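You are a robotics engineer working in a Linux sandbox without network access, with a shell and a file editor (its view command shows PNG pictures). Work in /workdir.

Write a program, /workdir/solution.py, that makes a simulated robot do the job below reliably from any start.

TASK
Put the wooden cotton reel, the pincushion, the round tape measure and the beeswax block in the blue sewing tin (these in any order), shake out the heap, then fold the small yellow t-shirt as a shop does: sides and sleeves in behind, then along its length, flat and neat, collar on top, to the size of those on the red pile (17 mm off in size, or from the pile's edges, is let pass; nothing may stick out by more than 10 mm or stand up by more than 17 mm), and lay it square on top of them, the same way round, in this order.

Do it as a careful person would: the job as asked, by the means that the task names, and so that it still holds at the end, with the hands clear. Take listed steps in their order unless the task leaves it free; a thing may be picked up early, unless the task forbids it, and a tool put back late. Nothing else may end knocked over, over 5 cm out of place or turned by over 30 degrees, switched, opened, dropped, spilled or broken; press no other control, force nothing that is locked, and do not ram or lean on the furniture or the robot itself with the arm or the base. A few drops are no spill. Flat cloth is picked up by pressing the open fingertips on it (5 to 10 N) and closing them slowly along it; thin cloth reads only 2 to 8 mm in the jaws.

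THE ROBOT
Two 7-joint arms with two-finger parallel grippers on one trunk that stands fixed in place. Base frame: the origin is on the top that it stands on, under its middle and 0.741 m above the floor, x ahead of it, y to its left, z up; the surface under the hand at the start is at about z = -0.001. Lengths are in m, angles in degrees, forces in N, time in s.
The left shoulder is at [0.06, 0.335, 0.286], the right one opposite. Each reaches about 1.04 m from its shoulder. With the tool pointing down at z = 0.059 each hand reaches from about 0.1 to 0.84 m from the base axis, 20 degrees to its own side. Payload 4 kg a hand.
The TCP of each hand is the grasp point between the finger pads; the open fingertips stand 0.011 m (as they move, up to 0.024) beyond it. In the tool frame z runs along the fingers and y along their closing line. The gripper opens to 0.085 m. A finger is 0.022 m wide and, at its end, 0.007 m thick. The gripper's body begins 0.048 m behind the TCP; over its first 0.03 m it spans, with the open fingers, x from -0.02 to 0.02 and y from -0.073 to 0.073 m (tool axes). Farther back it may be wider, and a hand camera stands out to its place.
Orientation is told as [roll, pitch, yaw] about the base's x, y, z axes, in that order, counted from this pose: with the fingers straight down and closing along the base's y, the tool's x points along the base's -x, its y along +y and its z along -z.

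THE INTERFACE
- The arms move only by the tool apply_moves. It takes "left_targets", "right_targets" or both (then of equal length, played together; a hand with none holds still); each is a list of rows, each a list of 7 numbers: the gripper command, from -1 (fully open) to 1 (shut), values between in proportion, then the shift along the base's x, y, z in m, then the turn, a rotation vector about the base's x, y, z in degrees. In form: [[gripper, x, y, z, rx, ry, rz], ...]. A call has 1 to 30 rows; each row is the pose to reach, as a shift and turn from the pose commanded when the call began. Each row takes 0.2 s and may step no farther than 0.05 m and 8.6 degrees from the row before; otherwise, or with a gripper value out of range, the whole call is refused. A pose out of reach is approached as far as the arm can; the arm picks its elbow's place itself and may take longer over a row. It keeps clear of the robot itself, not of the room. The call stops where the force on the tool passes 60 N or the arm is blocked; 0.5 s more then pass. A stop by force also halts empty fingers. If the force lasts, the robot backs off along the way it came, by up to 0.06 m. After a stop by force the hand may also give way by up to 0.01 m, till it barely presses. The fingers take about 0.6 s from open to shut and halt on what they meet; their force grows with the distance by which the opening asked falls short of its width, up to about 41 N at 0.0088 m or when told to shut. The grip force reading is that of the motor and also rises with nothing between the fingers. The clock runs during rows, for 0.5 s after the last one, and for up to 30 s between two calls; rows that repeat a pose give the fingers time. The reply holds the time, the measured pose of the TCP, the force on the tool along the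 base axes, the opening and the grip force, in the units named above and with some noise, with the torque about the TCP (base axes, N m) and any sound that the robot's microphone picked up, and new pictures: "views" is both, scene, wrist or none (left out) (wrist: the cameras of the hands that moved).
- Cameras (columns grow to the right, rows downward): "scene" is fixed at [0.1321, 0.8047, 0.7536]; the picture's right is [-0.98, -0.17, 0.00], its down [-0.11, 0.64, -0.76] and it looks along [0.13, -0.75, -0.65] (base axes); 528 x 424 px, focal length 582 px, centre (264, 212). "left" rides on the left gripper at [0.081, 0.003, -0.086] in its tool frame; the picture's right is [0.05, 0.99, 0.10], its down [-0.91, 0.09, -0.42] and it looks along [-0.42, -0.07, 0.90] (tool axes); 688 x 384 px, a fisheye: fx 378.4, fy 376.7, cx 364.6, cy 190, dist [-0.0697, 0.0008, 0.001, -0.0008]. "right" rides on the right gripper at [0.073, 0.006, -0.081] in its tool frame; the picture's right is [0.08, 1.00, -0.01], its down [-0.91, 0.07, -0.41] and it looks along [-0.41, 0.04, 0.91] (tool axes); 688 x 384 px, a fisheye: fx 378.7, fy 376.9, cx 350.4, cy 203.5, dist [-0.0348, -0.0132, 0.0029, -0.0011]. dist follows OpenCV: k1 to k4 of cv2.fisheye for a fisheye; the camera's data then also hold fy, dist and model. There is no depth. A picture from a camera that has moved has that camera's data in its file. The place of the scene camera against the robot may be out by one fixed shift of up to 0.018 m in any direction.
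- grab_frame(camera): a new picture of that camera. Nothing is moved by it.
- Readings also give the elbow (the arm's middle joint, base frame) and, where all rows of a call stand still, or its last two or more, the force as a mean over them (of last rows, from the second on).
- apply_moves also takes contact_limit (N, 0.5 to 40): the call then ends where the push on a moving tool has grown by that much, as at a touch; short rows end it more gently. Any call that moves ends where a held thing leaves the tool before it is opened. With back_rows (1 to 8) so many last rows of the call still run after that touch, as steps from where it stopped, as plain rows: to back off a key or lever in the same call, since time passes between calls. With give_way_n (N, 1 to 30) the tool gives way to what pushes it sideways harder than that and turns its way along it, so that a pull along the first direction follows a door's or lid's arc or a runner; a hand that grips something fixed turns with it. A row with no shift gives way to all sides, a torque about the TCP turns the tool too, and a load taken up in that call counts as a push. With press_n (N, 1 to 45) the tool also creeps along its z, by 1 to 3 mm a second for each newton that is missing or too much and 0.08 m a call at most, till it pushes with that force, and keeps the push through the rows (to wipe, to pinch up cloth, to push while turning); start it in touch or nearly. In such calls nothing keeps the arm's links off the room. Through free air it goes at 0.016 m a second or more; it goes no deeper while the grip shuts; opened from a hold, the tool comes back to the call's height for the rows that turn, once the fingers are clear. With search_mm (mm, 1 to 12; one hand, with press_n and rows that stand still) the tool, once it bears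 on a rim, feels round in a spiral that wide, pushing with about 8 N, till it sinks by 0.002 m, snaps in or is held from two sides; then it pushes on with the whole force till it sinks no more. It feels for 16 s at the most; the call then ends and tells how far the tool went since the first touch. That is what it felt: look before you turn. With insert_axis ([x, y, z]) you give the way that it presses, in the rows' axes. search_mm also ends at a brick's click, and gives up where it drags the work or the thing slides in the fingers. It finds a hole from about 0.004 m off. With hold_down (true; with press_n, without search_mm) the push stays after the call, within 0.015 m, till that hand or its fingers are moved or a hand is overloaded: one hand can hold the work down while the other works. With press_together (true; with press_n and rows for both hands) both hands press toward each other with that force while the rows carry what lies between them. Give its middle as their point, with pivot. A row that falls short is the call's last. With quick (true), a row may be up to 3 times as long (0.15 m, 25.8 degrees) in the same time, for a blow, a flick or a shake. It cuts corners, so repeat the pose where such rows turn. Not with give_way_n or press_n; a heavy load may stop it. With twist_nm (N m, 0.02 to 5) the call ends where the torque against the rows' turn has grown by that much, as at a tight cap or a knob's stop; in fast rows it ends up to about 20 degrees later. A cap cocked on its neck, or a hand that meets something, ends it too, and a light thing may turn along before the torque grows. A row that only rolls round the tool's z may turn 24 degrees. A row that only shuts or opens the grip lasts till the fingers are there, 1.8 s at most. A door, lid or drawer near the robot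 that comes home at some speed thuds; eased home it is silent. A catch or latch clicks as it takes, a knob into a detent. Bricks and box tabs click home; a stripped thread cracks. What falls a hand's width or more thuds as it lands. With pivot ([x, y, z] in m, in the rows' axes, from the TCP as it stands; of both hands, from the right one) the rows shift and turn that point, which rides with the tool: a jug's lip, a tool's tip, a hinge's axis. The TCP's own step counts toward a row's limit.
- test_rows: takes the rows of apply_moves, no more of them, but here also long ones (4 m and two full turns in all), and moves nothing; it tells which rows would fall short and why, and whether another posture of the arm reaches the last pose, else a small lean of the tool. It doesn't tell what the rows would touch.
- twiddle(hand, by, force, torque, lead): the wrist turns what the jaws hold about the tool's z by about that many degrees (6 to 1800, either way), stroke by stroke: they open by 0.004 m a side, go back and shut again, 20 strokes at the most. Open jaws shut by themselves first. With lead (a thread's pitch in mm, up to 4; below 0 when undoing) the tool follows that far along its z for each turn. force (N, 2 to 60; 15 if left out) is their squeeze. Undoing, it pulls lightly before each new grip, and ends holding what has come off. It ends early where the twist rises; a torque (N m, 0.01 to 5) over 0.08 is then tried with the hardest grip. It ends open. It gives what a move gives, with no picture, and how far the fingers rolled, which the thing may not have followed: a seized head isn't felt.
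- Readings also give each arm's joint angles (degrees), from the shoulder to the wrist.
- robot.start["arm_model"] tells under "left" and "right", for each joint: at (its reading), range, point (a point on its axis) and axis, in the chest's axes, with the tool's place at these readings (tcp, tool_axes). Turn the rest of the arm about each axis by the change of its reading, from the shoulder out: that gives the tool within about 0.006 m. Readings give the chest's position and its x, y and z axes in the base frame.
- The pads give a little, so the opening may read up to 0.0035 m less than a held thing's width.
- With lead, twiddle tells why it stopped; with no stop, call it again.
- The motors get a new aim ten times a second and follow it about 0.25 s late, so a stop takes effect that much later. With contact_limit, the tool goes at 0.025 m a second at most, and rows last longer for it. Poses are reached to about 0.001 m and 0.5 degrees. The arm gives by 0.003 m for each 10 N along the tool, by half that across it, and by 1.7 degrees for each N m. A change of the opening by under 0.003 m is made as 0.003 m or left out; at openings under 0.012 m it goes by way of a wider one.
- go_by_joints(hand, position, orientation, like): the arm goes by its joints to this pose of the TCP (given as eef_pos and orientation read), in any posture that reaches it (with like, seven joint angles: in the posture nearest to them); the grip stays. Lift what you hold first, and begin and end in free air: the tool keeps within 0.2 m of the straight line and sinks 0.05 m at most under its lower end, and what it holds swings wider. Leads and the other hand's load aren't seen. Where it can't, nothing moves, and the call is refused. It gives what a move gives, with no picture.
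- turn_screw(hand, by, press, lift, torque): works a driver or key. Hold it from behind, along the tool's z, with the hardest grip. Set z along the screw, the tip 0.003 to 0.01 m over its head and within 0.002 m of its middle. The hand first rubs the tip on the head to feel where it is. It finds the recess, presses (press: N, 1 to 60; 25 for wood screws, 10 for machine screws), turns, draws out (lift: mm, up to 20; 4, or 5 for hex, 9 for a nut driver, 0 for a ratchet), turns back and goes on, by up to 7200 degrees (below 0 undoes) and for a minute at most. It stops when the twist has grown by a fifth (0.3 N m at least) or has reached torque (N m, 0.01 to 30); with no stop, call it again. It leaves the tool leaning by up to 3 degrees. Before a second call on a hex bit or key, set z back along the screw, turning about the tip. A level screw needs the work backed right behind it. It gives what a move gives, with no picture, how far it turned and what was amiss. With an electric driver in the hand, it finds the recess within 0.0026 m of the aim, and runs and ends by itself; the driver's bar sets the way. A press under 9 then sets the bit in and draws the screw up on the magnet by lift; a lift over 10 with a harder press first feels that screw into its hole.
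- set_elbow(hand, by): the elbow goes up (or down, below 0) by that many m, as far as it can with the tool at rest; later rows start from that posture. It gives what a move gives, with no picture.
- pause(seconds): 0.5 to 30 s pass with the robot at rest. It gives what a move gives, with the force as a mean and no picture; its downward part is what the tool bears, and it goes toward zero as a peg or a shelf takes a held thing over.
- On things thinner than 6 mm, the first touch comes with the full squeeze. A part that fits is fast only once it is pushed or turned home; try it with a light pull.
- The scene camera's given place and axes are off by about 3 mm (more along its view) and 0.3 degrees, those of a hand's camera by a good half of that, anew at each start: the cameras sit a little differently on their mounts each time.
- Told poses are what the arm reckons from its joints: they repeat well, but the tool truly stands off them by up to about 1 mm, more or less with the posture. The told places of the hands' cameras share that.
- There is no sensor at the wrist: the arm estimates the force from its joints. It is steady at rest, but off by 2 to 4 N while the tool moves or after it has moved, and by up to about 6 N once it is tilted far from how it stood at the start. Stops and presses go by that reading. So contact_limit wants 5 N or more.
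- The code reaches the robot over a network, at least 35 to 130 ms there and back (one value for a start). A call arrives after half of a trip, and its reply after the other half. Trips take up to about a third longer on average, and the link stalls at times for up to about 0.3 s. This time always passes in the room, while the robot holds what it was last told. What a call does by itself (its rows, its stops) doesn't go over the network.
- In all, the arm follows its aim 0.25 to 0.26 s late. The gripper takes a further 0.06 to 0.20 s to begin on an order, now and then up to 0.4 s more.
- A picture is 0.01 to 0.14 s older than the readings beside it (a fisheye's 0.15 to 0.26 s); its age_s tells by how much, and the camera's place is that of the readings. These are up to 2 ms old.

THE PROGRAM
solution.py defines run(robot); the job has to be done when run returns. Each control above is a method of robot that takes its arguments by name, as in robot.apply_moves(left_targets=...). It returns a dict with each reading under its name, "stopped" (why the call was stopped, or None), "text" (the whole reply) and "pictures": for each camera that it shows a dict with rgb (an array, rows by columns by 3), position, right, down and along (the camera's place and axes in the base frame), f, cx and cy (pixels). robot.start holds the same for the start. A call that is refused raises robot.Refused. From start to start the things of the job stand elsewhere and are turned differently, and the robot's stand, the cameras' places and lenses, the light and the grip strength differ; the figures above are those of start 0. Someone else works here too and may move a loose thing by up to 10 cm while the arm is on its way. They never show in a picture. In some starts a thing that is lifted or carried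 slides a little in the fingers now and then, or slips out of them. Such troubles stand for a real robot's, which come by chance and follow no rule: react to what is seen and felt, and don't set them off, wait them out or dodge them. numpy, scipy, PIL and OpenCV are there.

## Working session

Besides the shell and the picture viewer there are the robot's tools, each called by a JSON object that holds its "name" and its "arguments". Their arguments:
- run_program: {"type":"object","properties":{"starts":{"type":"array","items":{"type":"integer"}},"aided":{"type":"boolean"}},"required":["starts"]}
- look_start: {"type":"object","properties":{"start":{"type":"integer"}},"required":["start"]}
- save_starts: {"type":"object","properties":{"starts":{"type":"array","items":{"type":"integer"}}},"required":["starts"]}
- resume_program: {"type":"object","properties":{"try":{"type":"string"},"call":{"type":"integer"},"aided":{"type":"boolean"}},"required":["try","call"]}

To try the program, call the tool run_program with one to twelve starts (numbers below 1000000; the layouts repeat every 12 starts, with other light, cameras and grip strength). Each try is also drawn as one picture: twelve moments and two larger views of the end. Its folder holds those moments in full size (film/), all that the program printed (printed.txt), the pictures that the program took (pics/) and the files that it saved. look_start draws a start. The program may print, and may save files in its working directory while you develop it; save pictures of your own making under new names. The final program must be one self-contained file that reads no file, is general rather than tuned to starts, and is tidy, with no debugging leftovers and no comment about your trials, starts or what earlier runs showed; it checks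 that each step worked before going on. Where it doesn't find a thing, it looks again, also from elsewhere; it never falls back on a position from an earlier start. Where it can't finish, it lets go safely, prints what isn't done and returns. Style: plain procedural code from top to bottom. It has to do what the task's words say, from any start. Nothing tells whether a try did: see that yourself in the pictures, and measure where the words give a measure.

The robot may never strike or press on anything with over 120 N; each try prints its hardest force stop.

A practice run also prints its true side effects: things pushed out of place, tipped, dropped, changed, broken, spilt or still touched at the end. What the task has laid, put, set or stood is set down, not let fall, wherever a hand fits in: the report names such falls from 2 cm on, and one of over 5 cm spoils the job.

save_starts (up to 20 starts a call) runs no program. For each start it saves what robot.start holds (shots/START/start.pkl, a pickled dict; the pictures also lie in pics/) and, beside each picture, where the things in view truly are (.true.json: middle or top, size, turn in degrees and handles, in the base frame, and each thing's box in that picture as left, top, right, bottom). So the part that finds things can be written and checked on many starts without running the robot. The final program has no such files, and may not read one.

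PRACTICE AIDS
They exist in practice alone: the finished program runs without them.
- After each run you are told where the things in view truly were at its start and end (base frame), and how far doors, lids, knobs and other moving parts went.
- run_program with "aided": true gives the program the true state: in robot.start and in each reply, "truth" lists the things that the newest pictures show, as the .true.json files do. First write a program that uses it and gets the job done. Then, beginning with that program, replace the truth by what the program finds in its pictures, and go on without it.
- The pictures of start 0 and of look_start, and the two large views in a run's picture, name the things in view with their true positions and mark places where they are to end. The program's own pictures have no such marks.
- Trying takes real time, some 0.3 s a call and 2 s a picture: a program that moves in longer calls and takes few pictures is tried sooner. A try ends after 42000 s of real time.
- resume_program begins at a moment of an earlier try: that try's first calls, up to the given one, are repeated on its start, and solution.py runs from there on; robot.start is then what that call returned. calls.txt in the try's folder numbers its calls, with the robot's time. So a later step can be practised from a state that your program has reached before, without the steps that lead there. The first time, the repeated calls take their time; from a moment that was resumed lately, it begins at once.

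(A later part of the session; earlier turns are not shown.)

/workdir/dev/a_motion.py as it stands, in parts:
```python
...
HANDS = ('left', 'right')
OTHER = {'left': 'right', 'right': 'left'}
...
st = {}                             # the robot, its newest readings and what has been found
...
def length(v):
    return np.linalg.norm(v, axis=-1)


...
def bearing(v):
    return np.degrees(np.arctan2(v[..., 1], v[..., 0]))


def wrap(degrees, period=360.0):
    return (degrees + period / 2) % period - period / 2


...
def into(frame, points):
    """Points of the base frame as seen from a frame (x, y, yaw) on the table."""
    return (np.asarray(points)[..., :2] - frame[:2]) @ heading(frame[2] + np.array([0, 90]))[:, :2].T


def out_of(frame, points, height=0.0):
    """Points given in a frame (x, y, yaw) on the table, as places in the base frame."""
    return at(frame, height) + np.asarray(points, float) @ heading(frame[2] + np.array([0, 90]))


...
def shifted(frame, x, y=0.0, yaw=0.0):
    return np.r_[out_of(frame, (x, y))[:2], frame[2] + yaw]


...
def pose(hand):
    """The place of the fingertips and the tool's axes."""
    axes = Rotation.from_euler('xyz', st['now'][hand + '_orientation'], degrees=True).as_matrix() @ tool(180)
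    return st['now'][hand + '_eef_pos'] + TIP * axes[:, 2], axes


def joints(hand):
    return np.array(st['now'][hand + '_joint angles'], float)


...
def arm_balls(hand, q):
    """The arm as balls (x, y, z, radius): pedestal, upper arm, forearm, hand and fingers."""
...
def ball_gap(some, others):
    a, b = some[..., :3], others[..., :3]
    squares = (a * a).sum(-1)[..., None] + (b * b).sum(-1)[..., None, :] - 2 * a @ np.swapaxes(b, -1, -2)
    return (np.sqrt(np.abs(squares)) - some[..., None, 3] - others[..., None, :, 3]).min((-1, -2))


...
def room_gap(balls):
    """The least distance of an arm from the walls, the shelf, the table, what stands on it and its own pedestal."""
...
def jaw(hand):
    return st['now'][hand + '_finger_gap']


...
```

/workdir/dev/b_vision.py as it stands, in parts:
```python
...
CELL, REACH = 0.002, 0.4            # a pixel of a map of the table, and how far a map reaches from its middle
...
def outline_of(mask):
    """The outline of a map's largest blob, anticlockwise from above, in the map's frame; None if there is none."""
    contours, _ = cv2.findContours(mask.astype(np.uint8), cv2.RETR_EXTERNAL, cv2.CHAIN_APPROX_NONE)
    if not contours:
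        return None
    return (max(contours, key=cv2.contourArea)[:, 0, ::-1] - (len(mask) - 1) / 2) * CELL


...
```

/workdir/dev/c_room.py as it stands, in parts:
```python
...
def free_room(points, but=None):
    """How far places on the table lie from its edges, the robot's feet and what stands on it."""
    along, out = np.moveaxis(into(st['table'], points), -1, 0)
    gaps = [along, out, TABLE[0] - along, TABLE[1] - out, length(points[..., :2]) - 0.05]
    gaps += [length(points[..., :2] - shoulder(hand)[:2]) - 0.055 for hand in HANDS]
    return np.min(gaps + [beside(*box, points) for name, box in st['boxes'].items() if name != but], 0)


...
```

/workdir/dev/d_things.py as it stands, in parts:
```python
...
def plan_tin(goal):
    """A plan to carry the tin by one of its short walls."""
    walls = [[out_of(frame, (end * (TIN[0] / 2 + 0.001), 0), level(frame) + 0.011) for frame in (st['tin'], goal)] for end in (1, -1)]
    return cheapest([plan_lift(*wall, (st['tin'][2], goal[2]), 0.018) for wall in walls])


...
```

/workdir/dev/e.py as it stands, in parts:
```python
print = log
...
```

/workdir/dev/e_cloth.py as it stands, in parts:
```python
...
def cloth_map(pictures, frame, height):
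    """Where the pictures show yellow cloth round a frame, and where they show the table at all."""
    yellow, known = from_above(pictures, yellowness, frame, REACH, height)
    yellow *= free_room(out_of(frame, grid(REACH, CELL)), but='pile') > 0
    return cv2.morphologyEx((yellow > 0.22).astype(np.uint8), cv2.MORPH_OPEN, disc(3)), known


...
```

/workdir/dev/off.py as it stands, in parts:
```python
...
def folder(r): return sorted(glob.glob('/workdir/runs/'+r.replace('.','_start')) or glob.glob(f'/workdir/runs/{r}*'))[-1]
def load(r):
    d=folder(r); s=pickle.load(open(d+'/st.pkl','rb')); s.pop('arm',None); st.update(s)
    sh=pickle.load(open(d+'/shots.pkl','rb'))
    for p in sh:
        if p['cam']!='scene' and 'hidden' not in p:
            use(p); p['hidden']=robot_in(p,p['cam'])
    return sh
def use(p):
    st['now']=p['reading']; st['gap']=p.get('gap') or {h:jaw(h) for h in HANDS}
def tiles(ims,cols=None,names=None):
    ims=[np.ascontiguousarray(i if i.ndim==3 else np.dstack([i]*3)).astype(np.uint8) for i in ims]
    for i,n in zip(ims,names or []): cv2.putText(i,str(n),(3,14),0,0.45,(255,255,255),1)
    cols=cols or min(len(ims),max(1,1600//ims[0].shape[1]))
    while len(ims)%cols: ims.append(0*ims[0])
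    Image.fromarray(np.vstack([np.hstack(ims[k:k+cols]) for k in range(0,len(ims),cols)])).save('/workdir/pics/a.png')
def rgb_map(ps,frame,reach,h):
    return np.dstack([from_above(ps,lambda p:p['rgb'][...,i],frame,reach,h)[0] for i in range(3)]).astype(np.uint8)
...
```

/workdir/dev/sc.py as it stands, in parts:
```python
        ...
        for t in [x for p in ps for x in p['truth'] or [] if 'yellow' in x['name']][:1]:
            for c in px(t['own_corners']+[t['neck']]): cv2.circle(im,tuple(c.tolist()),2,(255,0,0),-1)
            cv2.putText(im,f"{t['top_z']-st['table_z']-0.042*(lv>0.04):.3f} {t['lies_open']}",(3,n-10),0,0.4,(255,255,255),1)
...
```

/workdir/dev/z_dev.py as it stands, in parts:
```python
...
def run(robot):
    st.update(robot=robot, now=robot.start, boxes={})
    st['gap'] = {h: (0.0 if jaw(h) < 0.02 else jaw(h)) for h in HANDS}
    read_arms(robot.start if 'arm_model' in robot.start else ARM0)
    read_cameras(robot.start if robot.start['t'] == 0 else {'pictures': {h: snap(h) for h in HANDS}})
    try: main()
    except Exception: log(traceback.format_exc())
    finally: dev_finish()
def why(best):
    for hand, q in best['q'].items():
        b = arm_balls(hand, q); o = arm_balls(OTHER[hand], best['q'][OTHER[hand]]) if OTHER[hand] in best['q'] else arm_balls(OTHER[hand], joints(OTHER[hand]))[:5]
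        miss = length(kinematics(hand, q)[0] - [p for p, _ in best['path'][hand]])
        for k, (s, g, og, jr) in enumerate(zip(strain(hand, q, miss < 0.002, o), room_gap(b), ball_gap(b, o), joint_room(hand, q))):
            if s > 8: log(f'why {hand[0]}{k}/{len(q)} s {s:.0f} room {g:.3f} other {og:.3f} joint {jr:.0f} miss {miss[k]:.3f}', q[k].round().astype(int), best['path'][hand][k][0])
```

View /workdir/pics/a.png

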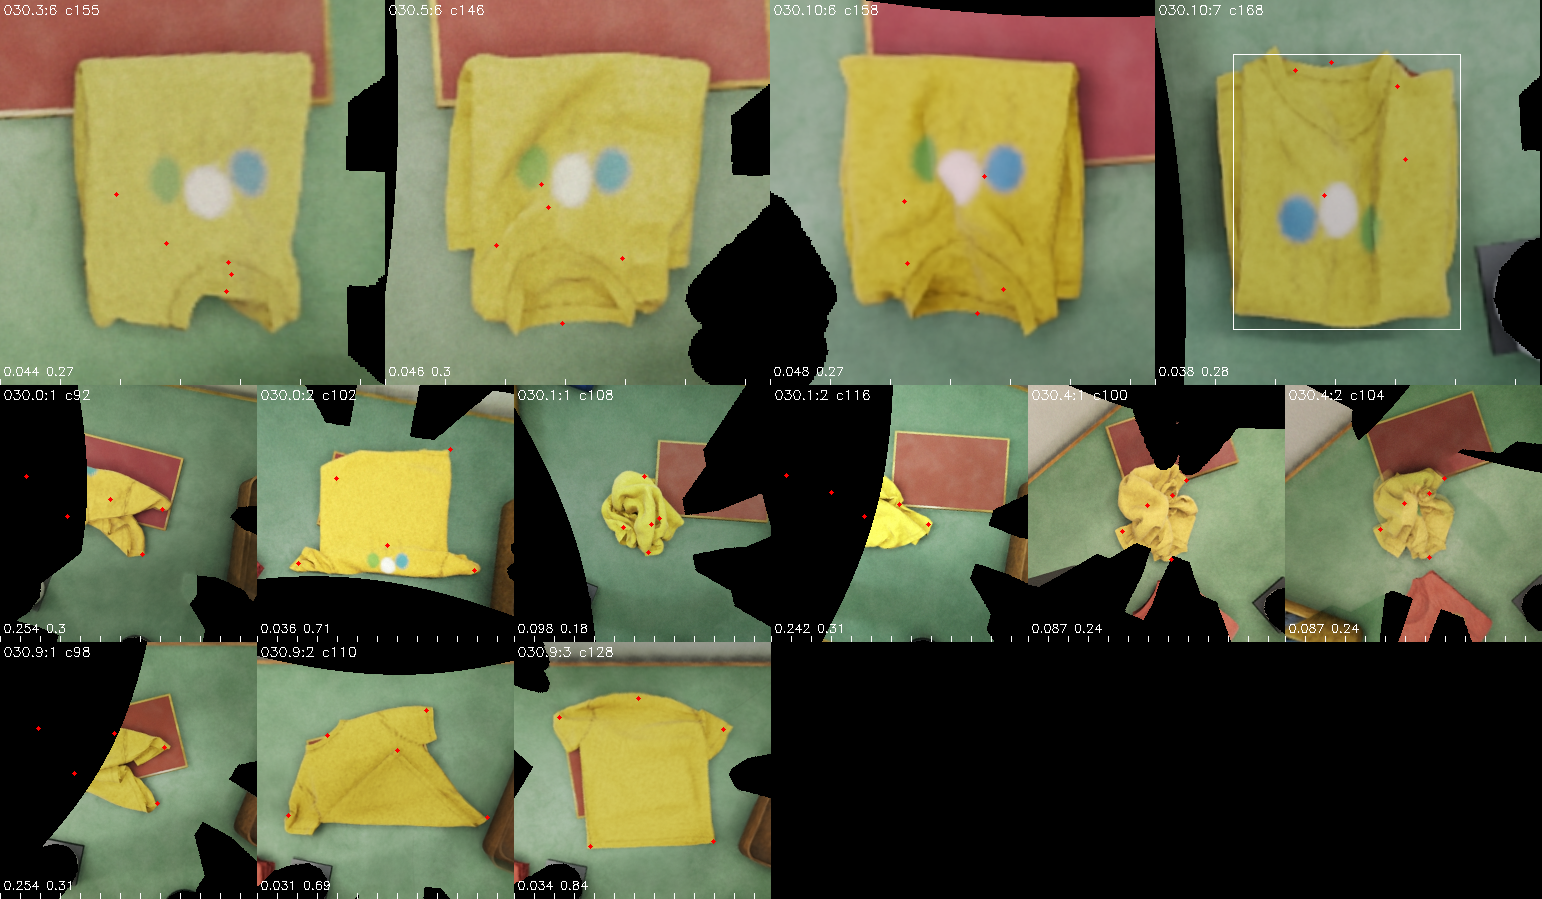

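```bash
cd /workdir; cat > dev/l.sh <<'E'
#!/bin/bash
# l.sh run.start from to
awk -v a=$2 -v b=$3 '/^\[/{n=substr($1,2)+0} n>=a&&n<=b' runs/${1%%.*}_start${1##*.}/out.txt | grep -vE "snap|go_by|^why" | sed -E 's/ q \[[^]]*\]//g; s/ apply [0-9]+s t [0-9.]+//; s/ +/ /g; s/lean //g' | cut -c1-170
E
chmod +x dev/l.sh; echo 9; dev/l.sh 030.9 110 127; echo 4; dev/l.sh 030.4 88 100; echo 1; dev/l.sh 030.1 106 119; echo 3;  dev/l.sh 030.3 200 224 | grep -v "##"; grep -A3 "^cost" runs/030_start10/out.txt; python3 - <<'E'
exec(open('/workdir/dev/off.py').read())
for r in ('030.4','030.9','030.1'):
    last={}
    for p in load(r):
        for t in p['truth'] or []:
            if t['name'] in ('mending board','small yellow t-shirt') and (t['name'][0]=='m' or r=='030.1'):
                c=np.array(t['centre'][:2])
                if length(c-last.get(t['name'],9))>0.004: print(r,p['call'],t['name'],c)
                last[t['name']]=c
E
```

```text
9
## see_cloth call 110 
## overlap 0.91
[113] +1.3 | l [ 0.266 0.411 -0.001] 16 gap 0.04 F [-0.1, 0.2, 0.5] | r [0.517 0.226 0.011] 8 gap 0.0396 F [-2.3, 1.8, 0.4]
[114] +2.6 | l [ 0.264 0.392 -0.005] 16 gap 0.0029 F [2.4, 3.9, 9.6] | r [0.501 0.22 0.002] 8 gap 0.0 F [2.7, 3.3, 4.2]
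[115] +1.3 | r [0.497 0.219 0.01 ] 8 gap 0.0249 F [-2.0, 0.9, 1.6]
[116] +1.0 | r [0.513 0.225 0.017] 9 gap 0.04 F [0.4, 2.2, 4.5]
[117] +2.5 | r [0.493 0.217 0.003] 8 gap 0.0 F [0.1, 3.9, 4.2]
[118] +1.4 | r [0.49 0.216 0.012] 8 gap 0.0249 F [-0.6, 2.3, 2.1]
[119] +0.9 | r [0.504 0.222 0.016] 8 gap 0.04 F [-3.1, 2.8, 1.8]
[120] +2.7 | r [0.486 0.215 0.005] 8 gap 0.002 F [4.3, 3.0, 5.9]
[121] +6.6 | l [0.14 0.315 0.333] 8 gap 0.0029 F [-0.4, -1.2, 2.1] | r [0.199 0.011 0.33 ] 1 gap 0.002 F [-1.3, 1.4, -0.2]
[122] +3.5 | l [ 0.494 0.385 -0.004] 0 gap 0.0029 F [-0.3, -1.7, 3.9] | r [ 0.552 0.083 -0.005] 1 gap 0.002 F [-1.9, 4.5, 4.9]
[123] +2.1 | l [ 0.494 0.385 -0.003] 0 gap 0.0348 F [-0.1, -0.9, 3.3] | r [ 0.552 0.083 -0.004] 1 gap 0.0348 F [-0.6, 1.4, 1.0]
[124] +1.4 | l [0.494 0.386 0.117] 0 gap 0.0348 F [0.5, 0.9, 1.1] | r [0.551 0.081 0.114] 0 gap 0.0348 F [-1.1, 1.3, -0.2]
4
[88] +1.3 | r [ 0.588 -0.735 0.146] 0 gap 0.0239 F [-0.9, -0.8, -1.1]
## move_tin call 92 [ 0.587 -0.819 -90.706]
[94] +1.2 | r [ 0.077 -0.525 0.003] 26 gap 0.0403 F [-0.9, 0.5, 1.3]
[95] +8.3 | r [ 0.078 -0.524 0.003] 25 gap 0.0053 F [1.6, 1.9, 9.7]
[96] +3.2 | r [ 0.474 -0.267 0.016] 16 gap 0.0031 F [-4.8, -1.3, 11.7]
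[97] +2.8 | r [ 0.474 -0.264 0.02 ] 16 gap 0.0347 F [-1.8, 1.7, 1.9]
[98] +1.4 | r [ 0.474 -0.269 0.133] 25 gap 0.0353 F [0.0, -0.1, -0.6]
## see_cloth call 100 
cost 1009 spread
goal {'left': (array([ 50.058, 66.383, 0. , 23.497, 3.594, 82.971, 123.187]), array([ 0.551, -0.226, 0.125]))} [array([ 36.7, 13.9, 1.5, 105.4, -46.7, 39.9, 54. ]), array
Starting again with the shirt: the arms do not reach
1
[106] +1.3 | r [0.3 0.261 0.128] 0 gap 0.0347 F [-0.2, 2.6, 0.0]
## see_cloth call 108 
[110] +1.2 | l [ 0.351 0.351 -0.002] 8 gap 0.04 F [0.1, -0.2, 0.8]
[111] +3.7 | l [ 0.351 0.351 -0.006] 8 gap 0.0008 F [-0.9, -2.2, 8.2]
[113] +4.6 | l [0.33 0.082 0.559] 25 gap 0.0003 F [-0.3, 1.3, -0.9]
[114] +4.2 | l [0.329 0.444 0.231] 0 gap 0.0003 F [1.1, -0.3, -2.2]
## see_cloth call 116 
[118] +1.2 | r [ 0.316 0.129 -0.001] 0 gap 0.0496 F [0.1, 1.9, -0.6]
[119] +4.0 | r [ 0.317 0.132 -0.004] 1 gap 0.0056 F [-1.6, 2.5, 8.3]
3
cost 1017 job
why l1/14 s 1010 room 0.044 other 0.524 joint -4 miss 0.000 [-33  78  -1   6   1  95 -50] [0.669 0.725 0.067]
goal {'left': (array([-31.746,  60.934,   0.   ,  30.564,   2.945,  81.065, -51.68 ]), array([0.669, 0.725, 0.152]))} [array([-56.2, -11.9,   1.7, 101.4,   2. ,  90.2, -25.1]), array([ 67.7,   6.7,  -5.3,  88.7,   9.8,  68.1, -84.8])]
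[169] go_by 1s t 441.9 +2.2 | l [0.201 0.521 0.386] lean 5 gap 0.0252 F [0.4, 0.7, -0.8] q [-48, -11, 0, 98, 4, 93, -4]
030.4 16 mending board [ 0.45  -0.413]
030.4 100 mending board [ 0.548 -0.387]
030.9 2 mending board [0.386 0.233]
030.9 126 mending board [0.369 0.227]
030.1 2 small yellow t-shirt [0.168 0.163]
030.1 16 mending board [0.469 0.109]
030.1 108 small yellow t-shirt [0.331 0.251]
030.1 116 small yellow t-shirt [0.315 0.311]
030.1 127 small yellow t-shirt [0.367 0.194]
```

```bash
cd /workdir; cat > /tmp/t.py <<'E'
exec(open('/workdir/dev/off.py').read())
import re
ims=[];names=[]
for r in sys.argv[1:]:
    sh=load(r)
    for p in sh:
        if p['gap']['left']==0 and p['cam']=='right':
            use(p); tip,ax=pose('left'); fr=st['place']
            t=[x for x in p['truth'] if 'yellow' in x['name']][0]; c=np.array(t['own_corners'])
            print(r,'hand yaw',round(wrap(bearing(ax[:,1])-fr[2],180)),'gap',jaw('left'),'dist',length(c[:,:2]-tip[:2]))
            f=shifted(fr,-0.06,-0.08); CELL=0.0014; im=np.ascontiguousarray(rgb_map([p],f,0.2,0.006)[::-1,::-1])
            for k,q in enumerate(into(f,c)): cv2.putText(im,str(k),(int((0.2-q[1])/CELL)-3,int((0.2-q[0])/CELL)+3),0,0.4,(255,0,0),1)
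            ims.append(im); names.append(r)
tiles(ims,5,names)
E
python3 /tmp/t.py 030.0 030.2 030.3 030.5 030.6 030.8 030.9 030.10 029.5 && echo ok; dev/l.sh 030.1 96 104;  dev/l.sh 030.3 200 230 | tail -8; grep -E "go_by|snap" runs/030_start3/out.txt | tail -24 | cut -c1-75 | head -12
```

```text
030.0 hand yaw 2 gap 0.0022 dist [0.357 0.227 0.01  0.359]
030.0 hand yaw 2 gap 0.0022 dist [0.357 0.227 0.01  0.359]
030.2 hand yaw 23 gap 0.0026 dist [0.355 0.182 0.004 0.299]
030.3 hand yaw 9 gap 0.0023 dist [0.368 0.163 0.007 0.281]
030.5 hand yaw 29 gap 0.0044 dist [0.347 0.179 0.001 0.303]
030.6 hand yaw 8 gap 0.002 dist [0.375 0.234 0.015 0.346]
030.8 hand yaw 25 gap 0.0031 dist [0.361 0.164 0.    0.295]
030.9 hand yaw 6 gap 0.0029 dist [0.351 0.193 0.002 0.322]
030.10 hand yaw 9 gap 0.0029 dist [0.356 0.151 0.001 0.287]
029.5 hand yaw 29 gap 0.0028 dist [0.356 0.202 0.001 0.321]
029.5 hand yaw -88 gap 0.0032 dist [0.183 0.353 0.316 0.011]
ok
[96] +1.4 | l [0.633 0.479 0.142] 0 gap 0.024 F [-0.5, 0.9, -1.0]
## move_tin call 100 [ 0.635 0.563 91.13 ]
[102] +1.2 | r [ 0.071 0.122 -0.001] 0 gap 0.0392 F [-2.4, 2.7, 1.7]
[103] +8.5 | r [ 0.072 0.124 -0.004] 0 gap 0.0048 F [0.5, 2.4, 7.8]
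[104] +2.0 | r [0.3 0.262 0.007] 0 gap 0.0029 F [-2.6, 2.5, 1.5]
 ~~~~~~~~^^^^^^
 File "solution.py", line 1584, in g
 r = f(*a, **k); log('##', name, 'call', DEV['n'], show(r)); keep(); return r
 File "solution.py", line 958, in move_tin
 raise Failed('the tin does not get to its place')
<run_path>.Failed: the tin does not get to its place

real total 1742
[203] snap#43 left  top 0.07 open 0.28 own [[0.275, 0.55, 0.041], [0.252, 0
[204] go_by 2s t 518.6 +4.0 | l [0.533 0.654 0.149] lean 0 gap 0.0247 F [-0
[205] snap#44 left  top 0.07 open 0.28 own [[0.275, 0.55, 0.041], [0.252, 0
[206] go_by 1s t 520.5 +1.9 | l [0.559 0.659 0.298] lean 11 gap 0.0247 F [-
[207] snap#45 left  top 0.07 open 0.28 own [[0.275, 0.55, 0.041], [0.252, 0
[208] go_by 1s t 522.5 +2.0 | l [0.584 0.508 0.23 ] lean 18 gap 0.0247 F [-
[209] snap#46 left  top 0.07 open 0.28 own [[0.275, 0.55, 0.041], [0.252, 0
[210] go_by 5s t 533.2 +10.7 cpu 0.6 | l [0.528 0.664 0.15 ] lean 0 gap 0.0
[211] snap#47 left  top 0.07 open 0.28 own [[0.275, 0.55, 0.041], [0.252, 0
[212] go_by 1s t 535.6 +2.4 | l [0.625 0.532 0.323] lean 11 gap 0.0247 F [-
[213] snap#48 left  top 0.07 open 0.28 own [[0.275, 0.55, 0.041], [0.252, 0
[214] go_by 5s t 545.0 +9.4 cpu 0.5 | l [0.533 0.652 0.15 ] lean 0 gap 0.02
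```

View /workdir/pics/a.png

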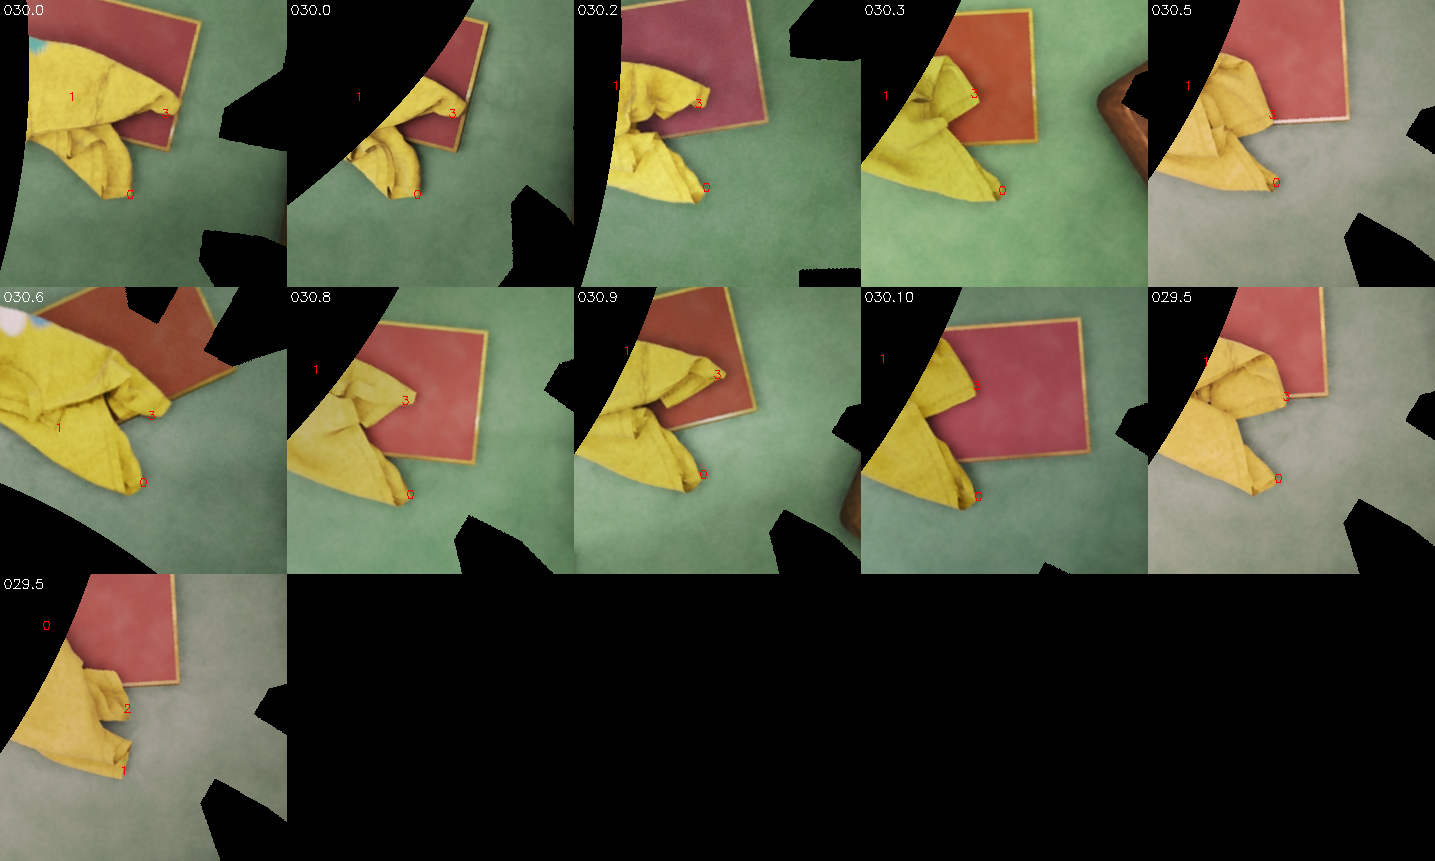

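```bash
cd /workdir; cat >> dev/off.py <<'E'
import re
def groups_of(r):
    sh=load(r); groups=[]; cur=[]
    for l in open(folder(r)+'/out.txt'):
        if ' apply ' in l or l.startswith('## see_pile'): cur=[]
        m=re.search(r'snap#(\d+)',l)
        if m: cur.append(sh[int(m[1])])
        if l.startswith('## see_cloth') and cur: groups.append(cur); cur=[]
    return groups
def shirt(ps): return [x for p in ps for x in p['truth'] or [] if 'yellow' in x['name']][0]
E
cat > /tmp/h.py <<'E'
exec(open('/workdir/dev/off.py').read())
ims=[];names=[]
for r in sys.argv[1:]:
    ps=groups_of(r)[0]; use(ps[-1]); t=shirt(ps); st['boxes'].pop('tin',0); f=np.r_[t['centre'][:2],st['table'][2]-90]
    m,known=cloth_map(ps,f,0.01); o=outline_of(m); im=np.ascontiguousarray(rgb_map(ps,f,0.22,0.01)[::-1,::-1]); px=lambda q:(int((0.22-q[1])/CELL),int((0.22-q[0])/CELL))
    for k,q in enumerate(into(f,t['own_corners'])): cv2.putText(im,str(k),px(q),0,0.4,(255,0,0),1)
    for q in o: im[px(q)[::-1]]=0
    cv2.circle(im,px(o[(length(o-o.mean(0))+0.3*np.minimum(free_room(out_of(f,o)),0.1)).argmax()]),4,(0,0,255),1)
    if 'sharpest_tip' in globals(): cv2.circle(im,px(sharpest_tip(f,o)),6,(255,255,255),1)
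    ims.append(im); names.append(r)
tiles(ims,5,names)
E
python3 /tmp/h.py 030.{0,1,2,3,4,5,6,8,9,10} && echo ok
cat > /tmp/a.py <<'E'
exec(open('/workdir/dev/off.py').read())
sh=load('030.10'); use(sh[-3]); _p=plan_either_way
def plan_either_way(paths):
    b=_p(paths); print(list(paths),b['cost'],[into(st['table'],p[0][0]) for p in paths.values()])
    if b['cost']<4000: why(b)
    return b
print(into(st['table'],st['tin']), st['boxes']); plan_tin(np.array([0.41,0.017,st['tin'][2]+5]))
E
python3 /tmp/a.py | cut -c1-200
```

```text
ok
[1.253 0.19 ] {'pile': (array([  0.181,   0.508, 350.883]), (0.229, 0.189, 0.042)), 'one basket': (array([  0.31 ,  -0.283, 172.457]), (0.3, 0.23, 0.085)), 'other basket': (array([  0.298,   0.774, 17
['left'] 1018.1494772687834 [array([1.252, 0.104])]
why l1/14 s 1010 room 0.044 other 0.524 joint -4 miss 0.000 [-33  79  -1   6   1  96 -50] [0.669 0.725 0.067]
['right'] 14953.279228976395 [array([1.252, 0.104])]
['left'] 2027.331313116775 [array([1.253, 0.276])]
why l2/14 s 1009 room -0.001 other 0.524 joint 35 miss 0.000 [-44  56   0  70   0  55 140] [0.498 0.745 0.007]
why l4/14 s 1013 room -0.006 other 0.524 joint 40 miss 0.000 [-39  46   0  86   0  48 135] [0.479 0.665 0.036]
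['right'] 9110.335300534085 [array([1.253, 0.276])]
```

View /workdir/pics/a.png

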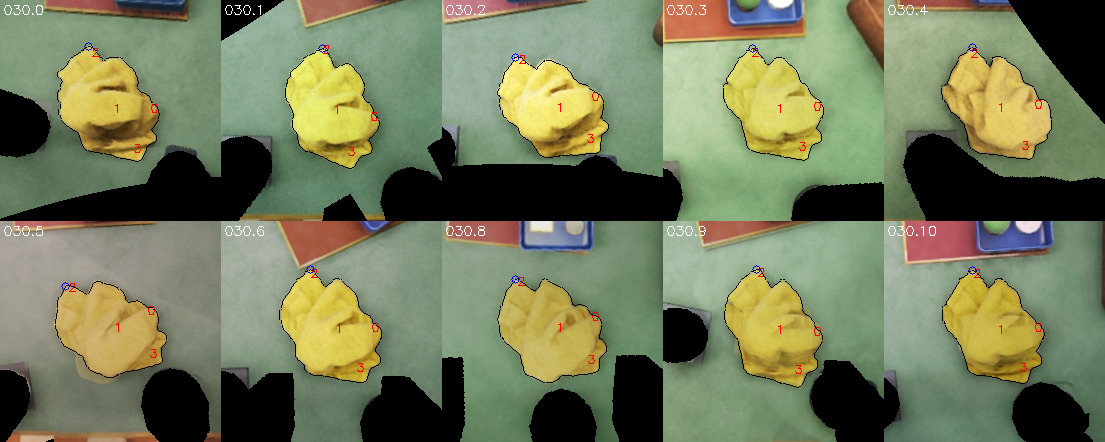

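```bash
cd /workdir; cat > /tmp/a.py <<'E'
exec(open('/workdir/dev/off.py').read())
for r in ('030.3','030.5','030.10'):
    g=groups_of(r)
    for i in (5,6,7,-1): t=shirt(g[i]); print(r,i,t['size'],t['yaw'],t['centre'])
print(t); print([x for p in g[-1] for x in p['truth'] if 'red' in x['name']][0])
for r in ('030.7','030.11'):
    sh=load(r); use(sh[-3]); st['gap']={h:0.085 for h in HANDS}
    for h in HANDS: b=arm_balls(h,joints(h)); print(h,joints(h),into(st['table'],pose(h)[0]),pose(h)[0][2].round(2),room_gap(b).round(3),ball_gap(b,arm_balls(OTHER[h],joints(OTHER[h]))).round(3))
E
python3 /tmp/a.py; grep -hE "^goal|go_by" runs/030_start{7,11}/out.txt | sed 's/gap.* q//' | cut -c1-130
```

```text
[1] go_by 3s t 5.0 +5.0 | r [ 0.384 -0.285  0.41 ] lean 9  [13, 3, -4, 81, 9, 98, 61]
[2] go_by 1s t 6.8 +1.8 | r [ 0.316 -0.184  0.498] lean 15  [31, -11, -1, 78, 3, 98, 40]
[4] go_by 2s t 10.4 +3.6 | r [ 0.267 -0.262  0.486] lean 22  [18, -27, 0, 92, 0, 94, -11]
[6] go_by 6s t 19.6 +9.2 | r [-0.027  0.208  0.452] lean 13  [94, 26, -4, 44, -4, 99, 154]
[8] go_by 3s t 25.2 +5.6 | r [-0.017  0.271  0.43 ] lean 16  [96, 32, 0, 38, -4, 95, 66]
goal {'right': (array([67.036, 57.806,  0.   , 37.783,  0.004, 84.409, 94.86 ]), array([0.32 , 0.286, 0.146]))} [array([ -6. ,   8
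[1] go_by 3s t 5.2 +5.2 | r [ 0.248 -0.25   0.491] lean 17  [5, -23, 0, 87, -11, 103, 58]
[3] go_by 2s t 8.6 +3.4 | r [ 0.287 -0.294  0.495] lean 18  [-16, -17, 0, 84, -17, 105, 12]
[5] go_by 2s t 11.9 +3.3 | r [ 0.472 -0.082  0.541] lean 45  [36, -7, -4, 84, 17, 61, -17]
[6] go_by 2s t 14.6 +2.7 | r [0.075 0.188 0.498] lean 29  [76, 11, -2, 63, -16, 82, -20]
[8] go_by 3s t 20.0 +5.4 | r [-0.108  0.25   0.388] lean 9  [103, 39, -2, 32, -3, 102, 67]
[9] go_by 1s t 21.8 +1.8 | r [-0.02   0.313  0.335] lean 6  [96, 49, -3, 21, 1, 104, 87]
[11] go_by 5s t 31.0 +9.2 cpu 4.3 | l [0.449 0.105 0.166] lean 0  [28, 26, -3, 96, 1, 58, 123]
[12] go_by 2s t 34.9 +3.9 cpu 2.1 | l [ 0.349 -0.015  0.166] lean 0  [50, 26, 1, 96, 0, 58, 123]
goal {'right': (array([ 67.37 ,  51.029,   0.   ,  51.966,   0.004,  77.   , 117.244]), array([0.303, 0.255, 0.146]))} [array([ 50
[13] go_by 5s t 43.5 +8.6 cpu 4.6 | r [-0.096  0.116  0.384] lean 16  [101, 14, 2, 73, -14, 84, 24]
[14] go_by 1s t 45.2 +1.7 | r [-0.009  0.122  0.377] lean 20  [86, 10, 0, 82, -18, 77, 7]Traceback (most recent call last):
  File "/tmp/a.py", line 4, in <module>
    for i in (5,6,7,-1): t=shirt(g[i]); print(r,i,t['size'],t['yaw'],t['centre'])
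                                                  ~^^^^^^^^
KeyError: 'size'
```

```bash
cd /workdir; tail -n 14 runs/030_start7/calls.txt | cut -c1-250; grep -ci refus runs/030_start*/calls.txt | tr '\n' ' '; sed -i "s/print(r,i,t\['size'\],t\['yaw'\],t\['centre'\])/pass/" /tmp/a.py; python3 /tmp/a.py
```

```text
1 5.0 s go_by_joints
2 6.8 s go_by_joints
3 6.9 s grab_frame
4 10.4 s go_by_joints
5 10.4 s grab_frame
6 19.6 s go_by_joints
7 19.7 s grab_frame
8 25.2 s go_by_joints
9 25.2 s grab_frame
10 33.5 s grab_frame
11 35.1 s apply_moves
12 35.1 s grab_frame
runs/030_start0/calls.txt:0 runs/030_start1/calls.txt:0 runs/030_start10/calls.txt:0 runs/030_start11/calls.txt:0 runs/030_start2/calls.txt:0 runs/030_start3/calls.txt:0 runs/030_start4/calls.txt:0 runs/030_start5/calls.txt:0 runs/030_start6/calls.txt:0 runs/030_start7/calls.txt:0 runs/030_start8/calls.txt:0 runs/030_start9/calls.txt:0 {'name': 'small yellow t-shirt', 'centre': [0.182, 0.51, 0.05], 'corners': [[0.265, 0.408, 0.041], [0.297, 0.597, 0.032], [0.1, 0.614, 0.05], [0.072, 0.441, 0.054]], 'top_z': 0.076, 'own_corners': [[0.288, 0.535, 0.046], [0.261, 0.453, 0.046], [0.2, 0.456, 0.05], [0.181, 0.527, 0.046]], 'lies_open': 0.28, 'neck': [0.29, 0.504, 0.04]}
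{'name': 'folded red t-shirt', 'centre': [0.191, 0.504, 0.027], 'size': [0.189, 0.229, 0.021], 'yaw': -100.0, 'tilt': 0, 'foot_top_z': [0.017, 0.037]}
left [ -6.    8.3 -27.7  89.9   3.9  82.7 158.1] [0.694 0.117] 0.33 0.036 0.024
right [95.5 32.   0.4 37.8 -3.5 95.  65.9] [1.    0.411] 0.43 0.056 0.024
left [-38.8  34.1 -91.7  96.1  34.2  85.9 124.1] [0.716 0.109] 0.29 0.045 0.035
right [ 95.7  49.2  -2.8  21.2   0.7 103.8  87.4] [1.026 0.412] 0.33 0.045 0.035
```

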